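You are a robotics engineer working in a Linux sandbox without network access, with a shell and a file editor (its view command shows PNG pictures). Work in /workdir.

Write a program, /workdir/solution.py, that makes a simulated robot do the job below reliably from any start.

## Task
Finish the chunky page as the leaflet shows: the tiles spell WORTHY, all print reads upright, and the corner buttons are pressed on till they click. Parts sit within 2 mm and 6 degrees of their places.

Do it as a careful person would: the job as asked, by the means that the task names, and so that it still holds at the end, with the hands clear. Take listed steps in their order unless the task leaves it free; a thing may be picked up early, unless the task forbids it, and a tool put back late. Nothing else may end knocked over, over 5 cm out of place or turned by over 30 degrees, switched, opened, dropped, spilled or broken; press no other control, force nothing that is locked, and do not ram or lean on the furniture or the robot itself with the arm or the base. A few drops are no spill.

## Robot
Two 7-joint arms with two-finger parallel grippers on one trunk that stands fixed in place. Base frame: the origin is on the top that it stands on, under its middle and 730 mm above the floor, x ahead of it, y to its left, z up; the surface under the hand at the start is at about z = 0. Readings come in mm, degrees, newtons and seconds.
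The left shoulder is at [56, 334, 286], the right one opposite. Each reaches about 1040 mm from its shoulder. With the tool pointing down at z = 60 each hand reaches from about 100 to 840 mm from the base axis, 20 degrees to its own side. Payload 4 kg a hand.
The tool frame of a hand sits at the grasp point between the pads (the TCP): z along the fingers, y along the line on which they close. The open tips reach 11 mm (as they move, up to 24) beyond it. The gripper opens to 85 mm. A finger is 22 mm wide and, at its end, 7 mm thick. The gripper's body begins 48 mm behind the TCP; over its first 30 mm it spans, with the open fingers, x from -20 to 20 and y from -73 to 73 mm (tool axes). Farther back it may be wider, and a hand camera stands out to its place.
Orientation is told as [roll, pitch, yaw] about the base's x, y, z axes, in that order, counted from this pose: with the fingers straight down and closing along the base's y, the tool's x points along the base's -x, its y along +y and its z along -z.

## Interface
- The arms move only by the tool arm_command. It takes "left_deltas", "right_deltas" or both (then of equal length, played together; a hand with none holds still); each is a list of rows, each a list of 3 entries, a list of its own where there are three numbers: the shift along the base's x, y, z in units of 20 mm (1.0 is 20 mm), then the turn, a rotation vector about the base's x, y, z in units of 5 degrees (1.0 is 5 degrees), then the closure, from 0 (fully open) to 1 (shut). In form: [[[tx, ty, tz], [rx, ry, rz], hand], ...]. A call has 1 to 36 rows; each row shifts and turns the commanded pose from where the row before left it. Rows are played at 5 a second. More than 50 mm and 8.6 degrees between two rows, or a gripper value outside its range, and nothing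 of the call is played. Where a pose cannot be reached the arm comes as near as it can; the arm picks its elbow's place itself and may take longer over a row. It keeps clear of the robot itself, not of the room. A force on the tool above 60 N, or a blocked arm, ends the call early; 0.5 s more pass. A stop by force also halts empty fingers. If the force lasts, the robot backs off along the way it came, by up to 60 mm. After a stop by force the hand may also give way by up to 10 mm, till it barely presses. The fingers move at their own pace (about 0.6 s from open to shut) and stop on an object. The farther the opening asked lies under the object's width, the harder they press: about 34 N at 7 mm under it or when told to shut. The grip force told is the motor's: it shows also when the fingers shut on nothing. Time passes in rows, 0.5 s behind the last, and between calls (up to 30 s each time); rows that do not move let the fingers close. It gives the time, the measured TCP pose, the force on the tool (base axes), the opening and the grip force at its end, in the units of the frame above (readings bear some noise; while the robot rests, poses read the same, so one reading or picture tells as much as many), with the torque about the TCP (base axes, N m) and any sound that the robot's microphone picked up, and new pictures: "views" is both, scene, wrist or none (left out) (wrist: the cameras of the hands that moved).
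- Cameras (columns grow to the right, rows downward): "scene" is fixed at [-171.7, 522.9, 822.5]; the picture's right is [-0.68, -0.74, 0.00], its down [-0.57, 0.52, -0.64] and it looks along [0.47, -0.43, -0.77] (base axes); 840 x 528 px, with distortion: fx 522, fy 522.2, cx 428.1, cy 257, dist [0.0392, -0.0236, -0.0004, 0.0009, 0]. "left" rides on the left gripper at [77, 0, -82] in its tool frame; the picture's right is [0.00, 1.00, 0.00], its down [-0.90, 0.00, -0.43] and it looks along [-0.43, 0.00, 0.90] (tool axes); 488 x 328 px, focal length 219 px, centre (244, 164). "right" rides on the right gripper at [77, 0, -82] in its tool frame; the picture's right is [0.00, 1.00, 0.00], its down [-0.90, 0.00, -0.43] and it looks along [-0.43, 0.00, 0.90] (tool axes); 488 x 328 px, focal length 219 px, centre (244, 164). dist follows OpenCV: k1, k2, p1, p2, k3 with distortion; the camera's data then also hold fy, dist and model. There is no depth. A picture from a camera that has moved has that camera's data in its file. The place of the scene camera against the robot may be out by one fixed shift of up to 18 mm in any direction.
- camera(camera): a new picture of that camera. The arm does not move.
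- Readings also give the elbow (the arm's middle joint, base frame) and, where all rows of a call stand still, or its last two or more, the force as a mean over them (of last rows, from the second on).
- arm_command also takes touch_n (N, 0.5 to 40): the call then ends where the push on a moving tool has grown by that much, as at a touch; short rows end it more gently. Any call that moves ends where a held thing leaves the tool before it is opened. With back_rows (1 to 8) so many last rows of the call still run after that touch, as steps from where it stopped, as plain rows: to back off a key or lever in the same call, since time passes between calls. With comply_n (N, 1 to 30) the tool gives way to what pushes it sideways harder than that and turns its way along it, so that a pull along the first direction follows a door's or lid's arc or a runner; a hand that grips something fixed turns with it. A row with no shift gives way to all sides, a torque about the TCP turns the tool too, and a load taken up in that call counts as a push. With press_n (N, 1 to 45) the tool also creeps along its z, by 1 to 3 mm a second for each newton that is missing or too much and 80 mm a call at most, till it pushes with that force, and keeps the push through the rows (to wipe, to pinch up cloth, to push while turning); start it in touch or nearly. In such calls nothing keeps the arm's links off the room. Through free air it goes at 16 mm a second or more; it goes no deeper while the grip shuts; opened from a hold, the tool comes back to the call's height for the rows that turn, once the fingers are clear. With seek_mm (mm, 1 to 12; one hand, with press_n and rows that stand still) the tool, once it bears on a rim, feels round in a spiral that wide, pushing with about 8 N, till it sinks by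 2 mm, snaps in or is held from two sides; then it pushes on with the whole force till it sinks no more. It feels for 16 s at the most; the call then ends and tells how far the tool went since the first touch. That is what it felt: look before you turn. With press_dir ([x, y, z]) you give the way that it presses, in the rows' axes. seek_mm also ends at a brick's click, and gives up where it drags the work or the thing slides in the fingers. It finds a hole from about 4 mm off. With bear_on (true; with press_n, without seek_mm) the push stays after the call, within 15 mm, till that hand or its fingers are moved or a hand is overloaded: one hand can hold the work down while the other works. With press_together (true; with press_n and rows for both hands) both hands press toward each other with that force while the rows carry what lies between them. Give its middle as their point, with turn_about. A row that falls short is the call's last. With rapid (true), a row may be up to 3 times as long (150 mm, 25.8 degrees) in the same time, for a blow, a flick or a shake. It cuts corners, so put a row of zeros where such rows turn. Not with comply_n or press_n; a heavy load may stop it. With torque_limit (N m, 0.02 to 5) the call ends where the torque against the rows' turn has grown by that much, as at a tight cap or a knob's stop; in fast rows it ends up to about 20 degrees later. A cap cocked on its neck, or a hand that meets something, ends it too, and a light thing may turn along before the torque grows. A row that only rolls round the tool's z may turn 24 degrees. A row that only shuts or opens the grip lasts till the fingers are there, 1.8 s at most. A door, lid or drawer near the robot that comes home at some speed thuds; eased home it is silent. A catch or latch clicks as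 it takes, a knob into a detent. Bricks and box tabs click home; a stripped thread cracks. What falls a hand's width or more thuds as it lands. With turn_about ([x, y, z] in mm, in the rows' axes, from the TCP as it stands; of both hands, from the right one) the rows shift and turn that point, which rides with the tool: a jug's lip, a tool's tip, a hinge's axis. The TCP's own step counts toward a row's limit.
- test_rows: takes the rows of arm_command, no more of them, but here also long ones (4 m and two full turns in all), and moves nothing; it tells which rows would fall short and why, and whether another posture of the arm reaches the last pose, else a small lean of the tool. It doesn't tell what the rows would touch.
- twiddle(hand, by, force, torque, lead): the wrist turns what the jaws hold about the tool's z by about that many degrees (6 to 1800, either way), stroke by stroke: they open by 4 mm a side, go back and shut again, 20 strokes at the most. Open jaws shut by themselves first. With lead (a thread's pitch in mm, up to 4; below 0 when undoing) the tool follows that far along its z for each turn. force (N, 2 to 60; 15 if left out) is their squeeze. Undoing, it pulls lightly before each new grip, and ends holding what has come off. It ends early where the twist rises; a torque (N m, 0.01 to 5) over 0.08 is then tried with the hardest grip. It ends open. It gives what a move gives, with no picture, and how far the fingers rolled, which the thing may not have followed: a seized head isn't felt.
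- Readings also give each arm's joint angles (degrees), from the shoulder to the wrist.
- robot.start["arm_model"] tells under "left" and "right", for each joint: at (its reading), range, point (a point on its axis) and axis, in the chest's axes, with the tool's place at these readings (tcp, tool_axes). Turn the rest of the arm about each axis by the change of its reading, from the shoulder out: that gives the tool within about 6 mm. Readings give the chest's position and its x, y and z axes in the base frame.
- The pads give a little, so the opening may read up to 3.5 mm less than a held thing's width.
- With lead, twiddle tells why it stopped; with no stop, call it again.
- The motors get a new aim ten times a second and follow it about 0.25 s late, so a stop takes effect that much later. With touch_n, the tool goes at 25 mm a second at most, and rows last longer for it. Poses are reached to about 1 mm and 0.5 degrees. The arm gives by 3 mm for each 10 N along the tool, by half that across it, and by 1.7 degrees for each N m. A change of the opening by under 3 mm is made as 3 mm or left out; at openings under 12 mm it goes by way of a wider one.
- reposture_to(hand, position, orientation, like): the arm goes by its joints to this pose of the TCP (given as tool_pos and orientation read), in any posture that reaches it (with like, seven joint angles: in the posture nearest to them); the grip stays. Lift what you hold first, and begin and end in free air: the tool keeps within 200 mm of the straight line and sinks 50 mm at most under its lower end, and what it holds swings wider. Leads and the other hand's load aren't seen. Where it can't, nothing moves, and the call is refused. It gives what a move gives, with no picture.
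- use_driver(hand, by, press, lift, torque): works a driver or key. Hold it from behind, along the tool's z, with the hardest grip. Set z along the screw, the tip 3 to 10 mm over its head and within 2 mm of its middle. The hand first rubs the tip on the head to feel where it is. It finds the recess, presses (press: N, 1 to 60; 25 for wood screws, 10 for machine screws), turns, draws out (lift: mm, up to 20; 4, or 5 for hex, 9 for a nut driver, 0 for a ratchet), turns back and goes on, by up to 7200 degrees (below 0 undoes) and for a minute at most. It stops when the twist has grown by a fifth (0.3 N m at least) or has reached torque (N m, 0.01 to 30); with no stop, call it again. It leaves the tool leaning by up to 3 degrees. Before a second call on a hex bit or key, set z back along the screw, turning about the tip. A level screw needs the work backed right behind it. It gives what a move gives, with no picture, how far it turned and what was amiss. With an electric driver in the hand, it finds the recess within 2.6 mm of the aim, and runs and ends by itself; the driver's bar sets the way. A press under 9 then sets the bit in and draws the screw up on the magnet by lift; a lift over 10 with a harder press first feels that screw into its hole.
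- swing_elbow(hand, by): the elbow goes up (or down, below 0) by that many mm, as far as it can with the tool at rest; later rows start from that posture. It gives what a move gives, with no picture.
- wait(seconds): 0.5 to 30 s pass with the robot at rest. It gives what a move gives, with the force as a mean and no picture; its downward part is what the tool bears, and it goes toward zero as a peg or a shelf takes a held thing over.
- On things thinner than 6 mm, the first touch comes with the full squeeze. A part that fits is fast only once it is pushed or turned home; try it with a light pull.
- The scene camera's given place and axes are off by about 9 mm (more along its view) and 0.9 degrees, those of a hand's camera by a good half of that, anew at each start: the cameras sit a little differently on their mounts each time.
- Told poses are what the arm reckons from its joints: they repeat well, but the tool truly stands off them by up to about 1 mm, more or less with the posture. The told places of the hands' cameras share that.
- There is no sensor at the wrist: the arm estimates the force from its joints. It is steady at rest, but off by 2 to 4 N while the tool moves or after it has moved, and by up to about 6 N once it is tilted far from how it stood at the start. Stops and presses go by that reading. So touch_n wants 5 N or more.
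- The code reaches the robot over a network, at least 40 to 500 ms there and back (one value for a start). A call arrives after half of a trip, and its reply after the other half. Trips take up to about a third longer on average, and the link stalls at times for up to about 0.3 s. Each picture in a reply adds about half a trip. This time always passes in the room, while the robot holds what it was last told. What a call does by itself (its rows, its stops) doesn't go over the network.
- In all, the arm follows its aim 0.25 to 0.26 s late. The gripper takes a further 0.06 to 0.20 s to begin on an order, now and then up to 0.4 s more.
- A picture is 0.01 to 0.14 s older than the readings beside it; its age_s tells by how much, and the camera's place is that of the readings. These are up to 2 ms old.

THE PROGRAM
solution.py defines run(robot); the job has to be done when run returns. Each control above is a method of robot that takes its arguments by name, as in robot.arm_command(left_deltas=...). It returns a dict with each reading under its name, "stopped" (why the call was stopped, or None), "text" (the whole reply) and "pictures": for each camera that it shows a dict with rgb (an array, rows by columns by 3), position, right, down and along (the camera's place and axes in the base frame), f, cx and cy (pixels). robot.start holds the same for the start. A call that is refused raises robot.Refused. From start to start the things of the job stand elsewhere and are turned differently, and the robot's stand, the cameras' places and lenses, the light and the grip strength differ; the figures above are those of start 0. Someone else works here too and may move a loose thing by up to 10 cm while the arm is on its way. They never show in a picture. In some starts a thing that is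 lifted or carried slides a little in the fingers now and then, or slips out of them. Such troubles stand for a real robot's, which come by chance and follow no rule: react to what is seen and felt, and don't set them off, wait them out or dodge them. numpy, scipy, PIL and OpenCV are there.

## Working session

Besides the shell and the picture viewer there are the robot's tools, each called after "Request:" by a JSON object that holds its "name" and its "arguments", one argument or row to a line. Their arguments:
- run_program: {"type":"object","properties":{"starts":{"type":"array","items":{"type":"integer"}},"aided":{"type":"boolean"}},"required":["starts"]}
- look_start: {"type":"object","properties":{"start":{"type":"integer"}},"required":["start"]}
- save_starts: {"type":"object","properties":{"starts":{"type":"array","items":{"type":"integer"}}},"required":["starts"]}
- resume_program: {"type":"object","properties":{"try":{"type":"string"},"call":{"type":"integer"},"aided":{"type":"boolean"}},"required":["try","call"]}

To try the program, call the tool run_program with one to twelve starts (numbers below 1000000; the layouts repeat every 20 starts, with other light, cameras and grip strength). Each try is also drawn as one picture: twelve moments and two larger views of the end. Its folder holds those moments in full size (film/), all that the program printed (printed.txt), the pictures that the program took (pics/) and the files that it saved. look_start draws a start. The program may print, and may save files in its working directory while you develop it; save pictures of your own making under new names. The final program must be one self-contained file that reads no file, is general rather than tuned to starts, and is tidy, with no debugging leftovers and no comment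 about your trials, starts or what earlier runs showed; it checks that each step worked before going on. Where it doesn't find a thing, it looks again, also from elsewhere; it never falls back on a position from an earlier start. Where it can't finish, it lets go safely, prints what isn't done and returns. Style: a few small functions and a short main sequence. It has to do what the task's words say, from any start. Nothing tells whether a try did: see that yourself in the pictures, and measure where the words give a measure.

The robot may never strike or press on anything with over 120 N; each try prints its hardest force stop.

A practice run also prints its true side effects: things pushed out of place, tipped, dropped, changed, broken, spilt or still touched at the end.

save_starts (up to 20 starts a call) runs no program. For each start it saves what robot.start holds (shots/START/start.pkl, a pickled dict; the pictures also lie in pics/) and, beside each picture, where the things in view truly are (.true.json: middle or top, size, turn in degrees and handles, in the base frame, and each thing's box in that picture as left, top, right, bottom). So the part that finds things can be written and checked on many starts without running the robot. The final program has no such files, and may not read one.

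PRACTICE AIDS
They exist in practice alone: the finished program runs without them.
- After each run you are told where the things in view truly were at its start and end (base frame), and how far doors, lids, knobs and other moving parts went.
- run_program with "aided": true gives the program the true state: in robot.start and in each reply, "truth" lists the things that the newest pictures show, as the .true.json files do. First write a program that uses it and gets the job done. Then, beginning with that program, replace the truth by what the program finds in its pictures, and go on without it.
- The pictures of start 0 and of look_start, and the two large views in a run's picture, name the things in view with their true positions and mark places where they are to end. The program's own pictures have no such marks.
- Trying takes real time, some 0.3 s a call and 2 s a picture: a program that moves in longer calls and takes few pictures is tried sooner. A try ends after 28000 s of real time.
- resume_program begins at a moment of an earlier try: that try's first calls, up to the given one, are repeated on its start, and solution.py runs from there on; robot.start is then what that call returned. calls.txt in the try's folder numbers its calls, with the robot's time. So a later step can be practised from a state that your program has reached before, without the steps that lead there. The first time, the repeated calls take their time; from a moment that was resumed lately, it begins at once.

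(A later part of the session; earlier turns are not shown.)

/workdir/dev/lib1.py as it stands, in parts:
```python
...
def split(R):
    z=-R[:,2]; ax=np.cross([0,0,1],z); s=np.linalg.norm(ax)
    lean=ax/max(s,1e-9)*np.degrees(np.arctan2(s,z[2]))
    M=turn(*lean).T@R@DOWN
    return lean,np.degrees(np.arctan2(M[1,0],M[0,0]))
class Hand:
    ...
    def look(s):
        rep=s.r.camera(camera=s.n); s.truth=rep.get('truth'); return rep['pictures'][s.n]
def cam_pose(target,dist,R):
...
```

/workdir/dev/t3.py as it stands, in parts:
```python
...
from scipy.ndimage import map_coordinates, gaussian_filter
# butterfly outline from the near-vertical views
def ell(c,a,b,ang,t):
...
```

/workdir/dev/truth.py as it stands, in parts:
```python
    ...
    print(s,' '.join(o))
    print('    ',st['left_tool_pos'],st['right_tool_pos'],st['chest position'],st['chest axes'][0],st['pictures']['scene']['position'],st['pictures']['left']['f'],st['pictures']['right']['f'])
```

```bash
cd /workdir; df -h . | tail -1; mkdir -p src; cat > src/a_base.py <<'E'
"""Finish the chunky page: six letter tiles, the plaque, three butterflies and four buttons.

Both hand cameras are calibrated on the page's pockets. Each part is then found by fitting its
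shape to hand-camera pictures, picked up, lined up with its place by sight, put in and checked.
Lengths are in mm, angles in degrees, and a pose is a 4x4 matrix.
"""
import itertools

import cv2
import numpy as np
from scipy.spatial.transform import Rotation

BOARD_TOP = 8.0
PAGE_TOP = 14.0
PAGE_HALF = np.array([74.0, 105.0])
POCKET_DEPTH = 4.0


# ---------------------------------------------------------------- geometry

def turn(x=0.0, y=0.0, z=0.0):
    """The pose that only turns, by this rotation vector."""
    pose = np.eye(4)
    pose[:3, :3] = cv2.Rodrigues(np.radians([x, y, z]))[0]
    return pose


def shift(x=0.0, y=0.0, z=0.0):
    pose = np.eye(4)
    pose[:3, 3] = x, y, z
    return pose


def placed(pose, position):
    """The same orientation at another position."""
    return shift(*(position - pose[:3, 3])) @ pose


def nudged(pose, change):
    """The pose shifted and turned in its own axes."""
    return pose @ shift(*change[:3]) @ turn(*change[3:6])


def difference(pose, other):
    """Shift and rotation vector, in the base's axes, that lead from pose to other."""
    spin = Rotation.from_matrix(other[:3, :3] @ pose[:3, :3].T).as_rotvec(degrees=True)
    return np.r_[other[:3, 3] - pose[:3, 3], spin]


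def carry(pose, points):
    return np.asarray(points) @ pose[:3, :3].T + pose[:3, 3]


def inverse(pose):
    return np.linalg.inv(pose)


def length(vectors):
    return np.linalg.norm(vectors, axis=-1)


def unit(vectors):
    return vectors / np.maximum(length(vectors)[..., None], 1e-9)


def wrap(angle):
    return (angle + 180) % 360 - 180


def heading(vector):
    return np.degrees(np.arctan2(vector[1], vector[0]))


def tilt(pose):
    return np.degrees(np.arccos(np.clip(pose[2, 2], -1, 1)))


def at_height(points, z):
    points = np.asarray(points, float)
    return np.concatenate([points, np.full(points.shape[:-1] + (1,), z)], axis=-1)


def grid(xs, ys):
    return np.stack(np.meshgrid(xs, ys), axis=-1)


def solve(misfit, prior, size, scale, rounds=3):
    """Robust Gauss-Newton from zero; misfit(x) may hold outliers beyond scale, prior(x) not."""
    x = np.zeros(size)
    both = lambda y: np.r_[misfit(y) / scale, prior(y)]
    start, count = both(x), len(misfit(x))
    slopes = np.stack([both(step) - start for step in np.eye(size) * 0.01], axis=1) / 0.01
    for _ in range(2 * rounds):
        error = start + slopes @ x
        weight = np.ones(len(error))
        weight[:count] = 1 / np.sqrt(1 + error[:count] ** 2)
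        x = np.linalg.lstsq(slopes * weight[:, None], -start * weight, rcond=None)[0]
    return x


E
cat > src/b_view.py <<'E'
# ---------------------------------------------------------------- pictures

def sample(image, pixels):
    """Values of an image at pixel positions of any array shape."""
    flat = pixels.reshape(-1, 2).astype(np.float32)
    rows = np.resize(flat, (len(flat) // 1024 + 1, 1024, 2))
    values = cv2.remap(image, rows, None, cv2.INTER_LINEAR, borderMode=cv2.BORDER_REPLICATE)
    return values.reshape((-1,) + image.shape[2:])[:len(flat)].reshape(pixels.shape[:-1] + image.shape[2:])


class View:
    """A picture, the camera's pose, and which of its pixels the fingers leave free."""

    def __init__(self, picture, mount, tool=None, opening=None):
        self.told = np.eye(4)
        self.told[:3] = np.stack([picture[key] for key in ("right", "down", "along", "position")], axis=1)
        self.camera = self.told @ mount
        self.tool = tool
        self.focal = picture["f"]
        self.middle = np.array([picture["cx"], picture["cy"]]) - 0.5
        self.rgb = picture["rgb"].astype(np.float32) / 255
        self.light = cv2.GaussianBlur(self.rgb ** 2.2, (0, 0), 0.6)
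        self.free = np.pad(np.ones(np.array(self.rgb.shape[:2]) - 4, np.float32), 2)
        for side in (-1, 1) if tool is not None else ():
            tip = tip_reach(opening)
            corners = [(x * half, side * (opening / 2 + y), z) for x in (-1, 1) for half, y, z in
                       ((12, -1, tip + 1), (12, 10, tip + 1), (13, -1, tip - 40), (20, 24, tip - 25), (22, 50, -40))]
            outline = cv2.convexHull(self.project(carry(tool, corners)).astype(np.int32))
            cv2.fillConvexPoly(self.free, outline, 0)
            cv2.polylines(self.free, [outline], True, 0, 7)

    def project(self, points, camera=None):
        camera = self.camera if camera is None else camera
        local = (points - camera[:3, 3]) @ camera[:3, :3]
        return self.focal * local[..., :2] / np.maximum(local[..., 2:], 1) + self.middle

    def unproject(self, pixels, z):
        """Where the rays through these pixels meet the level z."""
        rays = at_height((pixels - self.middle) / self.focal, 1) @ self.camera[:3, :3].T
        return self.camera[:3, 3] + rays * (z - self.camera[2, 3]) / np.minimum(rays[..., 2:], -1e-3)

    def sees(self, points):
        return sample(self.free, self.project(points)) > 0.99

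    def across(self, points, tangents, outward):
        """Pixels of edge points, and the outward directions across the edges there."""
        pixels = self.project(points)
        normals = unit(self.project(points + 0.1 * tangents) - pixels)[..., ::-1] * [1, -1]
        sign = np.sign(np.sum((self.project(points + 0.1 * outward) - pixels) * normals, axis=-1))
        return pixels, normals * np.where(sign < 0, -1, 1)[..., None]

    def snap(self, pixels, normals, reach, inside, bounded):
        """Offsets to the likeliest edges along the normals, and those edges' contrast.

        Where bounded is set, the edge is one at which the map inside falls off."""
        steps = np.arange(-reach - 1, reach + 1.01, 0.5)
        lines = pixels[:, None] + steps[:, None] * normals[:, None]
        sideways = normals[:, None, ::-1] * [1, -1]
        profile = sum(sample(self.light, lines + k * sideways) for k in (-1, 0, 1)) / 3
        slope = length(profile[:, 2:] - profile[:, :-2])
        contrast = slope / np.sqrt(length(profile[:, 1:-1]) + 0.02)
        within = sample(inside, lines[:, 1:-1] - 1.5 * normals[:, None])
        beyond = sample(inside, lines[:, 1:-1] + 1.5 * normals[:, None])
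        fitting = np.where(bounded[:, None], np.clip(within - beyond, 0, 1), np.minimum(within, beyond))
        merit = np.sqrt(contrast) * (0.12 + fitting) * np.exp(-0.5 * (steps[1:-1] / reach) ** 2)
        peak = (slope[:, 1:-1] >= slope[:, :-2]) & (slope[:, 1:-1] > slope[:, 2:])
        best, row = np.argmax(merit[:, 1:-1] * peak, axis=1) + 1, np.arange(len(pixels))
        before, top, after = (slope[row, best + k] for k in (-1, 0, 1))
        fraction = np.clip(0.5 * (before - after) / np.minimum(before - 2 * top + after, -1e-6), -1, 1)
        return steps[best + 1] + 0.5 * fraction, contrast[row, best] * peak[row, best - 1]


E
cat > src/c_page.py <<'E'
# ---------------------------------------------------------------- the page

# Pockets, in the page's axes (x to the reader's right, y up): x, y, turn, upper width, lower width, height.
POCKETS = [(22.7 * (k - 2.5), 58.9, 0, 20.1, 20.1, 23.1) for k in range(6)] + [
    (24.0, -13.0, -4, 55.1, 55.1, 73.1), (-38.0, 11.0, 20, 23.1, 12.9, 19.6),
    (-35.9, -47.1, -20, 17.5, 9.5, 14.8), (12.1, -77.9, 10, 20.1, 11.1, 16.7)]
STUDS = [(-58.0, 89.0), (58.0, 89.0), (-58.0, -89.0), (58.0, -89.0)]
PRINT_GRID = at_height(grid(np.arange(-76, 76.1, 0.5), np.arange(-107, 107.1, 0.5)), 0)


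def trapezoid(x, y, angle, upper, lower, height):
    corners = np.array([(-lower, -height), (lower, -height), (upper, height), (-upper, height)]) / 2
    return carry(shift(x, y) @ turn(z=angle), at_height(corners, 0))[:, :2]


def along_outline(polygon, spacing, margin):
    """Points on an anticlockwise polygon's sides, with the sides' directions and outward normals."""
    points, tangents = [], []
    for start, end in zip(polygon, np.roll(polygon, -1, axis=0)):
        size = length(end - start)
        count = int(max(size - 2 * margin, 0) / spacing) + 1
        inset = margin / size if count > 1 else 0.5
        points.append(start + np.outer(np.linspace(inset, 1 - inset, count), end - start))
        tangents.append(np.tile(unit(end - start), (count, 1)))
    points, tangents = at_height(np.vstack(points), 0), at_height(np.vstack(tangents), 0)
    return points, tangents, np.cross(tangents, [0, 0, 1])


POCKET_EDGES = [np.vstack(item) for item in zip(*(along_outline(trapezoid(*p), 2.5, 2) for p in POCKETS))]
POCKET_EDGES = [item[np.abs(POCKET_EDGES[0][:, 0]) < 66] for item in POCKET_EDGES]


def search_page(view):
    """How well, and in which pose, the page's pattern of light and dark shows in a view."""
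    xs, ys = np.arange(40, 640, 2.0), np.arange(-480, 560, 2.0)
    flat = sample(view.rgb[..., 0].copy(), view.project(at_height(grid(xs, ys), PAGE_TOP)))
    best = (0.0, None)
    for yaw in range(-180, 180, 4):
        pattern = np.full((131, 131), 0.3, np.float32)
        for outline, shade in [(trapezoid(0, 0, 0, 148, 148, 210), 1.0)] + [(trapezoid(*p), 0.25) for p in POCKETS]:
            corners = carry(turn(z=yaw), at_height(outline, 0))[:, :2] / 2 + 65
            cv2.fillConvexPoly(pattern, np.int32(corners * 16), shade, shift=4)
        _, match, _, (column, row) = cv2.minMaxLoc(cv2.matchTemplate(flat, pattern, cv2.TM_CCOEFF_NORMED))
        if match > best[0]:
            best = (match, shift(xs[column + 65], ys[row + 65], PAGE_TOP) @ turn(z=yaw))
    return best


def pocket_edges(view, page, reach):
    """Pocket edges that a view shows: their points on the page, their pixels and their normals."""
    points, tangents, outward = POCKET_EDGES
    world = carry(page, points)
    pixels, normals = view.across(world, tangents @ page[:3, :3].T, outward @ page[:3, :3].T)
    red = view.rgb[..., 0]
    dark = np.clip(2.2 - 2.5 * red / np.percentile(sample(red, pixels), 90), 0, 1).astype(np.float32)
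    offsets, contrast = view.snap(pixels, normals, reach, dark, np.ones(len(points), bool))
    good = (contrast > 0.08) & view.sees(world)
    return points[good], (pixels + offsets[:, None] * normals)[good], normals[good]


def calibrate(views, page, mount, spread):
    """Camera mount and page pose that explain the pockets in all views, and the share of edges that agree.

    spread tells how far the mount may be off: its shift and its turn."""
    for reach in (14, 10, 7, 4, 3, 2, 2):
        for view in views:
            view.camera = view.told @ mount
        found = [pocket_edges(view, page, reach) for view in views]

        def misfit(x):
            return np.concatenate([
                np.sum((view.project(carry(nudged(page, x), points), view.told @ nudged(mount, x[6:])) - pixels)
                       * normals, axis=1) for view, (points, pixels, normals) in zip(views, found)])

        def prior(x):
            moved = nudged(page, x)
            return np.r_[(moved[2, 3] - PAGE_TOP) / 0.3, moved[:2, 2] / 0.0005,
                         difference(np.eye(4), nudged(mount, x[6:])) / np.repeat(spread, 3)]

        change = solve(misfit, prior, 12, reach / 5)
        agreeing = np.sum(np.abs(misfit(change)) < 1) / (len(views) * len(POCKET_EDGES[0]))
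        page, mount = nudged(page, change), nudged(mount, change[6:])
    for view in views:
        view.camera = view.told @ mount
    return mount, page, agreeing


def page_print(view, page):
    """The page as a view shows it, laid flat at two pixels to the mm, and where it is visible."""
    world = carry(page, PRINT_GRID)
    return sample(np.sqrt(view.light[..., 1] + view.light[..., 2]), view.project(world)), view.sees(world)


def track_page(view, page, reference):
    """The page's exact pose in a view, by patches of its print; None if too few are seen."""
    pattern, known = reference
    slopes = np.stack(np.gradient(cv2.GaussianBlur(pattern, (0, 0), 1))[::-1], axis=-1)
    for reach in (10, 4, 3):
        flat, seen = page_print(view, page)
        flat = np.pad(flat, reach, mode="edge")
        found = []
        for row, column in itertools.product(range(0, 404, 13), range(0, 280, 13)):
            box = np.s_[row:row + 26, column:column + 26]
            point = PRINT_GRID[box].mean(axis=(0, 1))
            if not (seen[box].all() and known[box].all()) or length(point[:2] - STUDS).min() < 14:
                continue
            around = flat[row:row + 26 + 2 * reach, column:column + 26 + 2 * reach]
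            match = cv2.matchTemplate(around, pattern[box], cv2.TM_CCOEFF_NORMED)
            _, top, _, (x, y) = cv2.minMaxLoc(match)
            if top < 0.75 or not (0 < x < 2 * reach and 0 < y < 2 * reach):
                continue
            low, high = match[[y, y - 1], [x - 1, x]], match[[y, y + 1], [x + 1, x]]
            offset = np.array([x, y]) - reach + 0.5 * (low - high) / np.minimum(low + high - 2 * top, -1e-6)
            strengths, ways = np.linalg.eigh(np.einsum("ijk,ijl->kl", slopes[box], slopes[box]))
            found += [(point, point + at_height(offset / 2, 0), at_height(way, 0))
                      for way, strength in zip(ways.T, strengths) if strength > 0.2 * strengths[1]]
        if len(found) < 30:
            return None
        points, shown, ways = (np.array(item) for item in zip(*found))
        pixels, normals = view.across(carry(page, shown), np.cross(ways, [0, 0, 1]) @ page[:3, :3].T,
                                      ways @ page[:3, :3].T)
        misfit = lambda x: np.sum((view.project(carry(nudged(page, x), points)) - pixels) * normals, axis=1)
        change = solve(misfit, lambda x: x / [4, 4, 1.5, 0.3, 0.3, 1], 6, reach / 10, rounds=6)
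        agreeing = np.sum(np.abs(misfit(change)) < 0.7)
        page = nudged(page, change)
    return page if agreeing >= 30 else None


E
cat > src/e_arm.py <<'E'
# ---------------------------------------------------------------- the arms

UPPER_ARM, FOREARM, HAND = 421.0, 314.5, 309.5
OPEN = 85.0
DOWN = turn(y=180)
TRAVEL_HEIGHT = 85.0


class Blocked(Exception):
    """A move was stopped, refused or fell short."""


def tip_reach(opening):
    """How far the fingertips stand beyond the TCP."""
    return np.sqrt(57.15 ** 2 - (opening / 2 - 5.2) ** 2) - 33.0


def hand_points(opening):
    """Corners of the fingertips, and points on the rest of the hand, its camera and the wrist."""
    tip, half = tip_reach(opening), opening / 2
    fingers = [(x, side * (half + y), tip) for x in (-11, 11) for side in (-1, 1) for y in (0, 8)]
    rest = [(x, side * (half + 25), tip - 35) for x in (-14, 14) for side in (-1, 1)]
    rest += [(x, y, -55) for x in (-20, 20) for y in (-73, 73)]
    rest += [(x, y, z) for x in (62, 100) for y in (-16, 16) for z in (-74, -112)]
    rest += [(x, y, z) for x in (-46, 85) for y in (-46, 46) for z in (-170, -340)]
    return np.array(fingers), np.array(rest, float)


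class Arm:
    """One arm. It is kept elbow up, and its poses are told by position, lean and the wrist's twist."""

    def __init__(self, robot, name):
        self.robot, self.name = robot, name
        self.side = 1 if name == "right" else -1
        base = robot.start["arm_model"][name]["point"][0]
        self.shoulder = np.array(robot.start["chest position"]) + [base[0], base[1], 0]
        self.mount = np.eye(4)
        self.asked = OPEN
        self.page = self.reference = None
        self.read(robot.start)

    def read(self, reply):
        self.reply = reply
        self.pose = shift(*reply[f"{self.name}_tool_pos"])
        self.pose[:3, :3] = Rotation.from_euler("xyz", reply[f"{self.name}_orientation"], degrees=True).as_matrix()
        self.pose = self.pose @ DOWN
        self.joints = np.array(reply[f"{self.name}_joint angles"])
        self.opening = reply[f"{self.name}_gripper_width"]
        self.squeeze = reply[f"{self.name}_finger_force"]
        self.force = np.array(reply[f"{self.name}_contact_force"])

    def wrist(self, pose):
        return pose[:3, 3] - HAND * pose[:3, 2] - self.shoulder

    def coordinates(self, pose):
        """x, y, z, the lean as a level rotation vector, and the twist."""
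        axis = np.cross([0, 0, 1], -pose[:3, 2])
        lean = unit(axis) * tilt(pose @ DOWN)
        yaw = heading((turn(*-lean) @ pose @ DOWN)[:, 0])
        return np.r_[pose[:3, 3], lean[:2], wrap(180 + self.side * (yaw - heading(self.wrist(pose))))]

    def pose_at(self, coordinates):
        leaning = shift(*coordinates[:3]) @ turn(*coordinates[3:5])
        wrist = self.wrist(leaning @ DOWN)
        too_near = np.sqrt(max(252 ** 2 - wrist[2] ** 2, 0)) - length(wrist[:2])
        yaw = heading(wrist) + self.side * (coordinates[5] - 180)
        return shift(*unit(wrist[:2]) * max(too_near, 0)) @ leaning @ turn(z=yaw) @ DOWN

    def posture(self, pose):
        """Joint angles for a pose, with the elbow straight above the line from shoulder to wrist."""
        wrist = self.wrist(pose)
        reach, angle = length(wrist), lambda cosine: np.degrees(np.arccos(np.clip(cosine, -1, 1)))
        elbow = angle((reach ** 2 - UPPER_ARM ** 2 - FOREARM ** 2) / (2 * UPPER_ARM * FOREARM))
        upper = angle(wrist[2] / reach) - angle((UPPER_ARM ** 2 + reach ** 2 - FOREARM ** 2) / (2 * UPPER_ARM * reach))
        rest = turn(y=-upper - elbow) @ turn(z=-heading(wrist)) @ pose
        roll = (heading(rest[:, 2]) + 90) % 180 - 90
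        rest = turn(z=-roll) @ rest
        bend = heading(rest[[2, 0], 2])
        twist = wrap(180 - self.side * heading((turn(y=-bend) @ rest)[:, 0]))
        return np.array([self.side * heading(wrist), upper, 0, elbow, -self.side * roll, bend, twist])

    def reaches(self, pose):
        joints = self.posture(pose)
        return (252 < length(self.wrist(pose)) < 725 and joints[1] < 100 and abs(joints[5]) < 110
                and abs(self.coordinates(pose)[5]) < 158)

    def way(self, start, end, stride, sweep=8.0):
        """Poses from start to end, at most stride mm and sweep degrees apart."""
        first, last = self.coordinates(start), self.coordinates(end)
        count = int(length(last[:3] - first[:3]) / stride) + 1
        while True:
            poses = [self.pose_at(first + (last - first) * k / count) for k in range(1, count)] + [end]
            steps = np.array([difference(a, b) for a, b in zip([start] + poses, poses)])
            excess = max(length(steps[:, :3]).max() / stride, length(steps[:, 3:]).max() / sweep)
            if excess <= 1 or count > 200:
                return poses
            count = int(count * min(excess, 2)) + 1

    def rows(self, poses, opening):
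        steps = [difference(a, b) for a, b in zip([self.pose] + poses, poses)]
        return [[list(s[:3] / 20), list(s[3:] / 5), float(np.clip(1 - opening / OPEN, 0, 1))] for s in steps]

    def play(self, poses, **options):
        """Go through the poses; tells whether the call ran to its end."""
        rows = self.rows(poses, self.asked)
        for first in range(0, len(rows), 36):
            self.read(self.robot.arm_command(**{f"{self.name}_deltas": rows[first:first + 36]}, **options))
            if self.reply["stopped"]:
                return False
        return True

    def move(self, *stops, stride=40.0):
        """Go through free air by way of these poses."""
        poses = [pose for a, b in zip((self.pose,) + stops, stops) for pose in self.way(a, b, stride)]
        done = self.play(poses)
        miss = difference(self.pose, stops[-1])
        if not done or length(miss[:3]) > 8 or length(miss[3:]) > 4:
            raise Blocked(self.reply["stopped"] or "the pose is out of reach")

    def feel(self, goal, stride=3.0, force=6.0):
        """Go toward the goal until the hand touches something; tells whether it got there untouched."""
        return self.play(self.way(self.pose, goal, stride), touch_n=force)

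    def grip(self, opening):
        self.asked = opening
        self.play([self.pose] * 2)

    def reposture(self, pose):
        angles = Rotation.from_matrix((pose @ DOWN)[:3, :3]).as_euler("xyz", degrees=True)
        try:
            self.read(self.robot.reposture_to(hand=self.name, position=list(pose[:3, 3]), orientation=list(angles),
                                              like=list(self.posture(pose))))
        except self.robot.Refused as refusal:
            raise Blocked(str(refusal)) from refusal
        if self.reply["stopped"]:
            raise Blocked(self.reply["stopped"])

    def gate(self, pose):
        """The nearest upright pose at travelling height where the hand can turn freely."""
        here = self.coordinates(pose)
        front = 440 if self.page is None else self.page[0, 3] + 120
        spots = (grid(np.arange(-500, 501, 10), np.arange(-800, 801, 10)) + here[:2]).reshape(-1, 2)
        own, other = length(spots - self.shoulder[:2]), length(spots - self.shoulder[:2] * [1, -1])
        spots = spots[(spots[:, 0] > 210) & (spots[:, 0] < front) & (own > 280) & (own < 650) & (other > 230)]
        spot = spots[np.argmin(length(spots - here[:2]))]
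        return self.pose_at(np.r_[spot, np.clip(here[2], TRAVEL_HEIGHT, 230), 0, 0, here[5]])

    def route(self, goal):
        """Stops up to where the wrist is turned, and the stops from there to the goal."""
        first, last = self.gate(self.pose), self.gate(goal)
        rise = [shift(z=max(TRAVEL_HEIGHT - 15 - self.pose[2, 3], 0)) @ self.pose, first]
        turned = self.pose_at(np.r_[self.coordinates(first)[:5], self.coordinates(last)[5]])
        return rise, [turned, last, shift(z=max(TRAVEL_HEIGHT - 15 - goal[2, 3], 0)) @ goal, goal]

    def travel(self, goal):
        leave, arrive = self.route(goal)
        if abs(self.coordinates(goal)[5] - self.coordinates(self.pose)[5]) > 45 or abs(self.joints[2]) > 30:
            self.move(*distinct(self.pose, leave))
            self.reposture(arrive[0])
            self.move(*distinct(self.pose, arrive))
        elif length(difference(self.pose, goal)[:2]) < 15:
            self.move(goal)
        else:
            self.move(*distinct(self.pose, leave + arrive[1:]))

    def may_go(self, *goals, opening=OPEN):
        """Whether the robot itself leaves room to go to these poses, one after the other."""
        leave, arrive = self.route(goals[0])
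        stops = distinct(self.pose, leave + arrive + list(goals[1:]))
        poses = [pose for a, b in zip([self.pose] + stops, stops) for pose in self.way(a, b, 150, 60)]
        try:
            return "short" not in self.robot.test_rows(**{f"{self.name}_deltas": self.rows(poses, opening)})["text"]
        except self.robot.Refused:
            return False

    def look(self):
        self.play([self.pose], views="none")
        picture = self.robot.camera(camera=self.name)["pictures"][self.name]
        return View(picture, self.mount, self.pose, self.opening)


def distinct(start, stops):
    """The stops without those that only repeat the one before."""
    kept = [b for a, b in zip([start] + stops, stops[:-1]) if np.abs(difference(a, b)).max() > 2]
    return kept + stops[-1:]


E
cat > src/f_setup.py <<'E'
# ---------------------------------------------------------------- getting ready

def upright(x, y, z, yaw):
    return shift(x, y, z) @ turn(z=yaw) @ DOWN


def aimed(orientation, target, distance):
    """The tool pose that has the target in the middle of the hand camera's picture."""
    focus = np.array([77, 0, -82]) + distance * np.array([-0.43, 0, 0.9])
    return placed(orientation, target - orientation[:3, :3] @ focus)


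def park(arm):
    """Out of the other arm's way, with the camera turned to the middle."""
    middle = 0 if arm.page is None else arm.page[1, 3]
    y = middle - 450 if arm.side > 0 else max(middle + 450, 520)
    goal = arm.pose_at([330, y, 230, 0, 0, -90])
    if length(difference(arm.pose, goal)[:3]) > 20:
        arm.travel(goal)


def find_page(robot, arm):
    """Roughly where the page lies: from the first pictures, or else from places above the table."""
    found = [search_page(View(picture, np.eye(4))) for picture in robot.start["pictures"].values()]
    for y in (-50, 100, -200):
        if max(match for match, _ in found) > 0.6:
            break
        arm.travel(upright(380, y, 280, 180))
        found.append(search_page(arm.look()))
    match, page = max(found, key=lambda item: item[0])
    return page if match > 0.45 else None


def study_page(arm, page):
    """Calibrate the arm's camera on the page and keep the page's print. Returns the views taken."""
    views = []
    for twist, lean, distance in ((100, 0, 150), (-110, 0, 150), (0, 25, 205)):
        for outward in (0, 15, 30):
            straight = arm.pose_at(np.r_[page[:3, 3] + [0, 0, 230], 0, 0, twist]) @ turn(y=lean)
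            goal = aimed(turn(*np.cross([0, 0, outward], unit(page[:3, 3] - arm.shoulder))) @ straight,
                         page[:3, 3], distance)
            if arm.reaches(goal):
                arm.travel(goal)
                views.append(arm.look())
                break
    pages = [search_page(view) for view in views]
    page = max(pages, key=lambda item: item[0])[1]
    arm.mount, arm.page, agreeing = calibrate(views, page, np.eye(4), (8, 0.6))
    exact = calibrate(views[-1:], arm.page, arm.mount, (2, 0.3))[1]
    arm.reference = page_print(views[-1], exact)
    views[-1].camera = views[-1].told @ arm.mount
    return views, agreeing


def survey_poses(arm):
    x, y = arm.page[:2, 3]
    return [upright(x + 50, y - arm.side * 230, 220, 180), upright(x, y - arm.side * 130, 220, -90 * arm.side),
            upright(x, y - arm.side * 350, 220, -90 * arm.side)]


E
cat > dev/rec.py <<'E'
# ---- dev recorder
import pickle, time, traceback
SHOTS=[]; LOGF=open('log.txt','w')
def log(*a):
    print(*[np.round(x,2) if isinstance(x,(np.ndarray,float)) else x for x in a],file=LOGF,flush=True)
class Spy:
    def __init__(s,r): s._r=r; s.start=r.start; s.Refused=r.Refused; s.truth=r.start.get('truth')
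    def __getattr__(s,k):
        fn=getattr(s._r,k)
        def call(**kw):
            rep=fn(**kw)
            if rep.get('truth'): s.truth=rep['truth']
            ex=[l[:150] for l in rep['text'].split('\n') if not l.startswith(('left_','right_','chest','clock','left joints','right joints','taken','stops so','every row','hardest','stopped'))]
            if rep.get('stopped') or ex: log('   !',k,rep.get('clock'),(rep.get('stopped') or '')[:110],ex)
            if rep.get('pictures'): s.pic=rep['pictures']
            return rep
        return call
TAG=['']
_look=Arm.look
def look(self,*a,**k):
    v=_look(self,*a,**k); p=dict(self.robot.pic[self.name]); p['rgb']=cv2.imencode('.png',p['rgb'])[1]
    v.id=len(SHOTS)
    SHOTS.append(dict(tag=TAG[0],hand=self.name,pic=p,tool=self.pose,w=self.opening,truth=self.robot.truth,mount=self.mount,page=self.page,q=self.joints,t=self.reply['clock']))
    return v
Arm.look=look
def dump(**kw): pickle.dump(dict(shots=SHOTS,**kw),open('shots.pkl','wb'))
E
cat > dev/collect.py <<'E'
def run(robot):
    robot=Spy(robot); arms=[Arm(robot,'left'),Arm(robot,'right')]; L,R=arms
    try:
        for a in arms: a.reposture(a.pose_at([370,a.pose[1,3],260,0,0,90]))
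        page=find_page(robot,R); log('page',page[:3,3],heading(page[:,0]))
        L.page=R.page=page
        things={}
        for a,o in ((R,L),(L,R)):
            park(o); TAG[0]='page'
            views,ag=study_page(a,page); page=a.page
            log(a.name,len(views),ag,a.page[:3,3],heading(a.page[:,0]),difference(np.eye(4),a.mount))
            TAG[0]='survey'
            for g in survey_poses(a):
                a.travel(g); a.look()
        for s in SHOTS:
            for t in s['truth']:
                if any(k in t['name'] for k in('tile','plaque','butterfly','button')): things[(t['name'],tuple(t['centre']))]=t
        log(len(things),'things')
        todo=list(things.values())
        for a,o in ((L,R),(R,L)):
            park(o)
            for t in [t for t in todo if (t['centre'][1]>page[1,3])==(a is L)]:
                c=np.array(t['centre']); TAG[0]='look %s %d %d'%(t['name'],c[0],c[1])
                tw=a.coordinates(a.pose)[5]; done=[]
                for k in range(2 if not t['tilt'] else 3):
                    cands=[]
                    for twist in range(-150,151,30):
                        for lean in (0,15,30):
                            for d in range(0,360,45) if lean else [0]:
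                                o_=a.pose_at(np.r_[c+[0,0,300],0,0,twist]); o_=turn(lean*np.cos(np.radians(d)),lean*np.sin(np.radians(d)))@o_
                                for dist in (165,230):
                                    g=aimed(o_,c,dist); pts=carry(g,np.vstack(hand_points(85)))
                                    if not a.reaches(g) or (pts[:,0]>page[0,3]+185+.42*pts[:,2]).any() or pts[:,2].min()<45: continue
                                    cands.append((lean+dist/3+abs(twist-tw)/10+sum(max(0,100-abs(twist-u)) for u in done),twist,g))
                    cands.sort(key=lambda x:x[0])
                    for _,twist,g in cands[:25]:
                        if (g[0,3]>260 and length(g[:2,3]-a.shoulder[:2])>260) or a.may_go(g):
                            try: a.travel(g)
                            except Blocked as e: log('blocked',e,t['name']); continue
                            a.look(); done.append(twist); log(t['name'],c,g[:3,3],a.joints.round()); break
                    else: log('NO VIEW',t['name'],c)
        for a in arms: park(a)
    except Exception:
        log(traceback.format_exc()); print('EXC')
    dump(arms={a.name:dict(mount=a.mount,page=a.page,reference=a.reference) for a in arms})
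E
cat src/a_base.py src/b_view.py src/c_page.py src/e_arm.py src/f_setup.py > dev/sol.py
cat > dev/t4.py <<'E'
import sys; sys.path.insert(0,'dev')
from sol import *
import pickle,time
for s in range(20):
    st=pickle.load(open(f'shots/{s}/start.pkl','rb')); t=time.time()
    r=[search_page(View(p,np.eye(4))) for p in st['pictures'].values()]
    print(s,[(round(m,2),p[:2,3].astype(int).tolist(),round(heading(p[:,0]))) for m,p in r],round(time.time()-t,1))
E
python3 dev/t4.py
```

```text
/dev/vda        252G  1.6G   80G   2% /
0 [(0.78, [308, 60], -88), (0.73, [334, 30], -88), (0.55, [344, 36], -92)] 0.8
1 [(0.85, [314, 58], -88), (0.84, [332, 82], -88), (0.35, [338, 136], -180)] 0.8
2 [(0.86, [340, -50], -88), (0.67, [332, -78], -84), (0.73, [338, -68], -92)] 0.8
3 [(0.84, [336, 24], -88), (0.71, [338, 26], -88), (0.8, [332, 26], -92)] 0.9
4 [(0.85, [332, 18], -88), (0.77, [332, 28], -88), (0.78, [334, 30], -88)] 0.9
5 [(0.86, [288, -24], -88), (0.79, [282, -18], -92), (0.42, [284, -8], -100)] 0.9
6 [(0.87, [364, 194], -92), (0.83, [334, 180], -88), (0.36, [366, 142], -180)] 0.9
7 [(0.86, [290, 4], -92), (0.72, [286, -28], -88), (0.37, [284, -8], -92)] 0.8
8 [(0.86, [324, -72], -92), (0.74, [338, -68], -88), (0.46, [336, -62], -96)] 0.9
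9 [(0.88, [348, 110], -92), (0.87, [334, 132], -88), (0.35, [360, 98], -180)] 0.9
10 [(0.86, [342, 80], -88), (0.7, [342, 76], -88), (0.83, [338, 74], -92)] 0.9
11 [(0.82, [346, -124], -92), (0.67, [338, -68], -88), (0.6, [330, -70], -92)] 0.9
12 [(0.84, [288, 92], -88), (0.76, [290, 80], -88), (0.37, [284, 84], -88)] 0.8
13 [(0.85, [338, 24], -92), (0.73, [330, 30], -92), (0.49, [342, 24], -92)] 0.8
14 [(0.86, [336, 136], -88), (0.86, [334, 122], -92), (0.48, [344, 136], -92)] 0.8
15 [(0.82, [266, 196], -88), (0.75, [288, 186], -92), (0.71, [282, 186], -92)] 0.9
16 [(0.87, [270, -16], -88), (0.73, [280, -26], -88), (0.43, [274, -4], -104)] 0.9
17 [(0.85, [322, 30], -88), (0.72, [330, 30], -88), (0.71, [340, 42], -92)] 0.9
18 [(0.86, [348, 16], -92), (0.74, [336, 30], -88), (0.56, [336, 34], -92)] 0.9
19 [(0.86, [330, 32], -88), (0.85, [338, 24], -92), (0.78, [332, 24], -88)] 0.9
```

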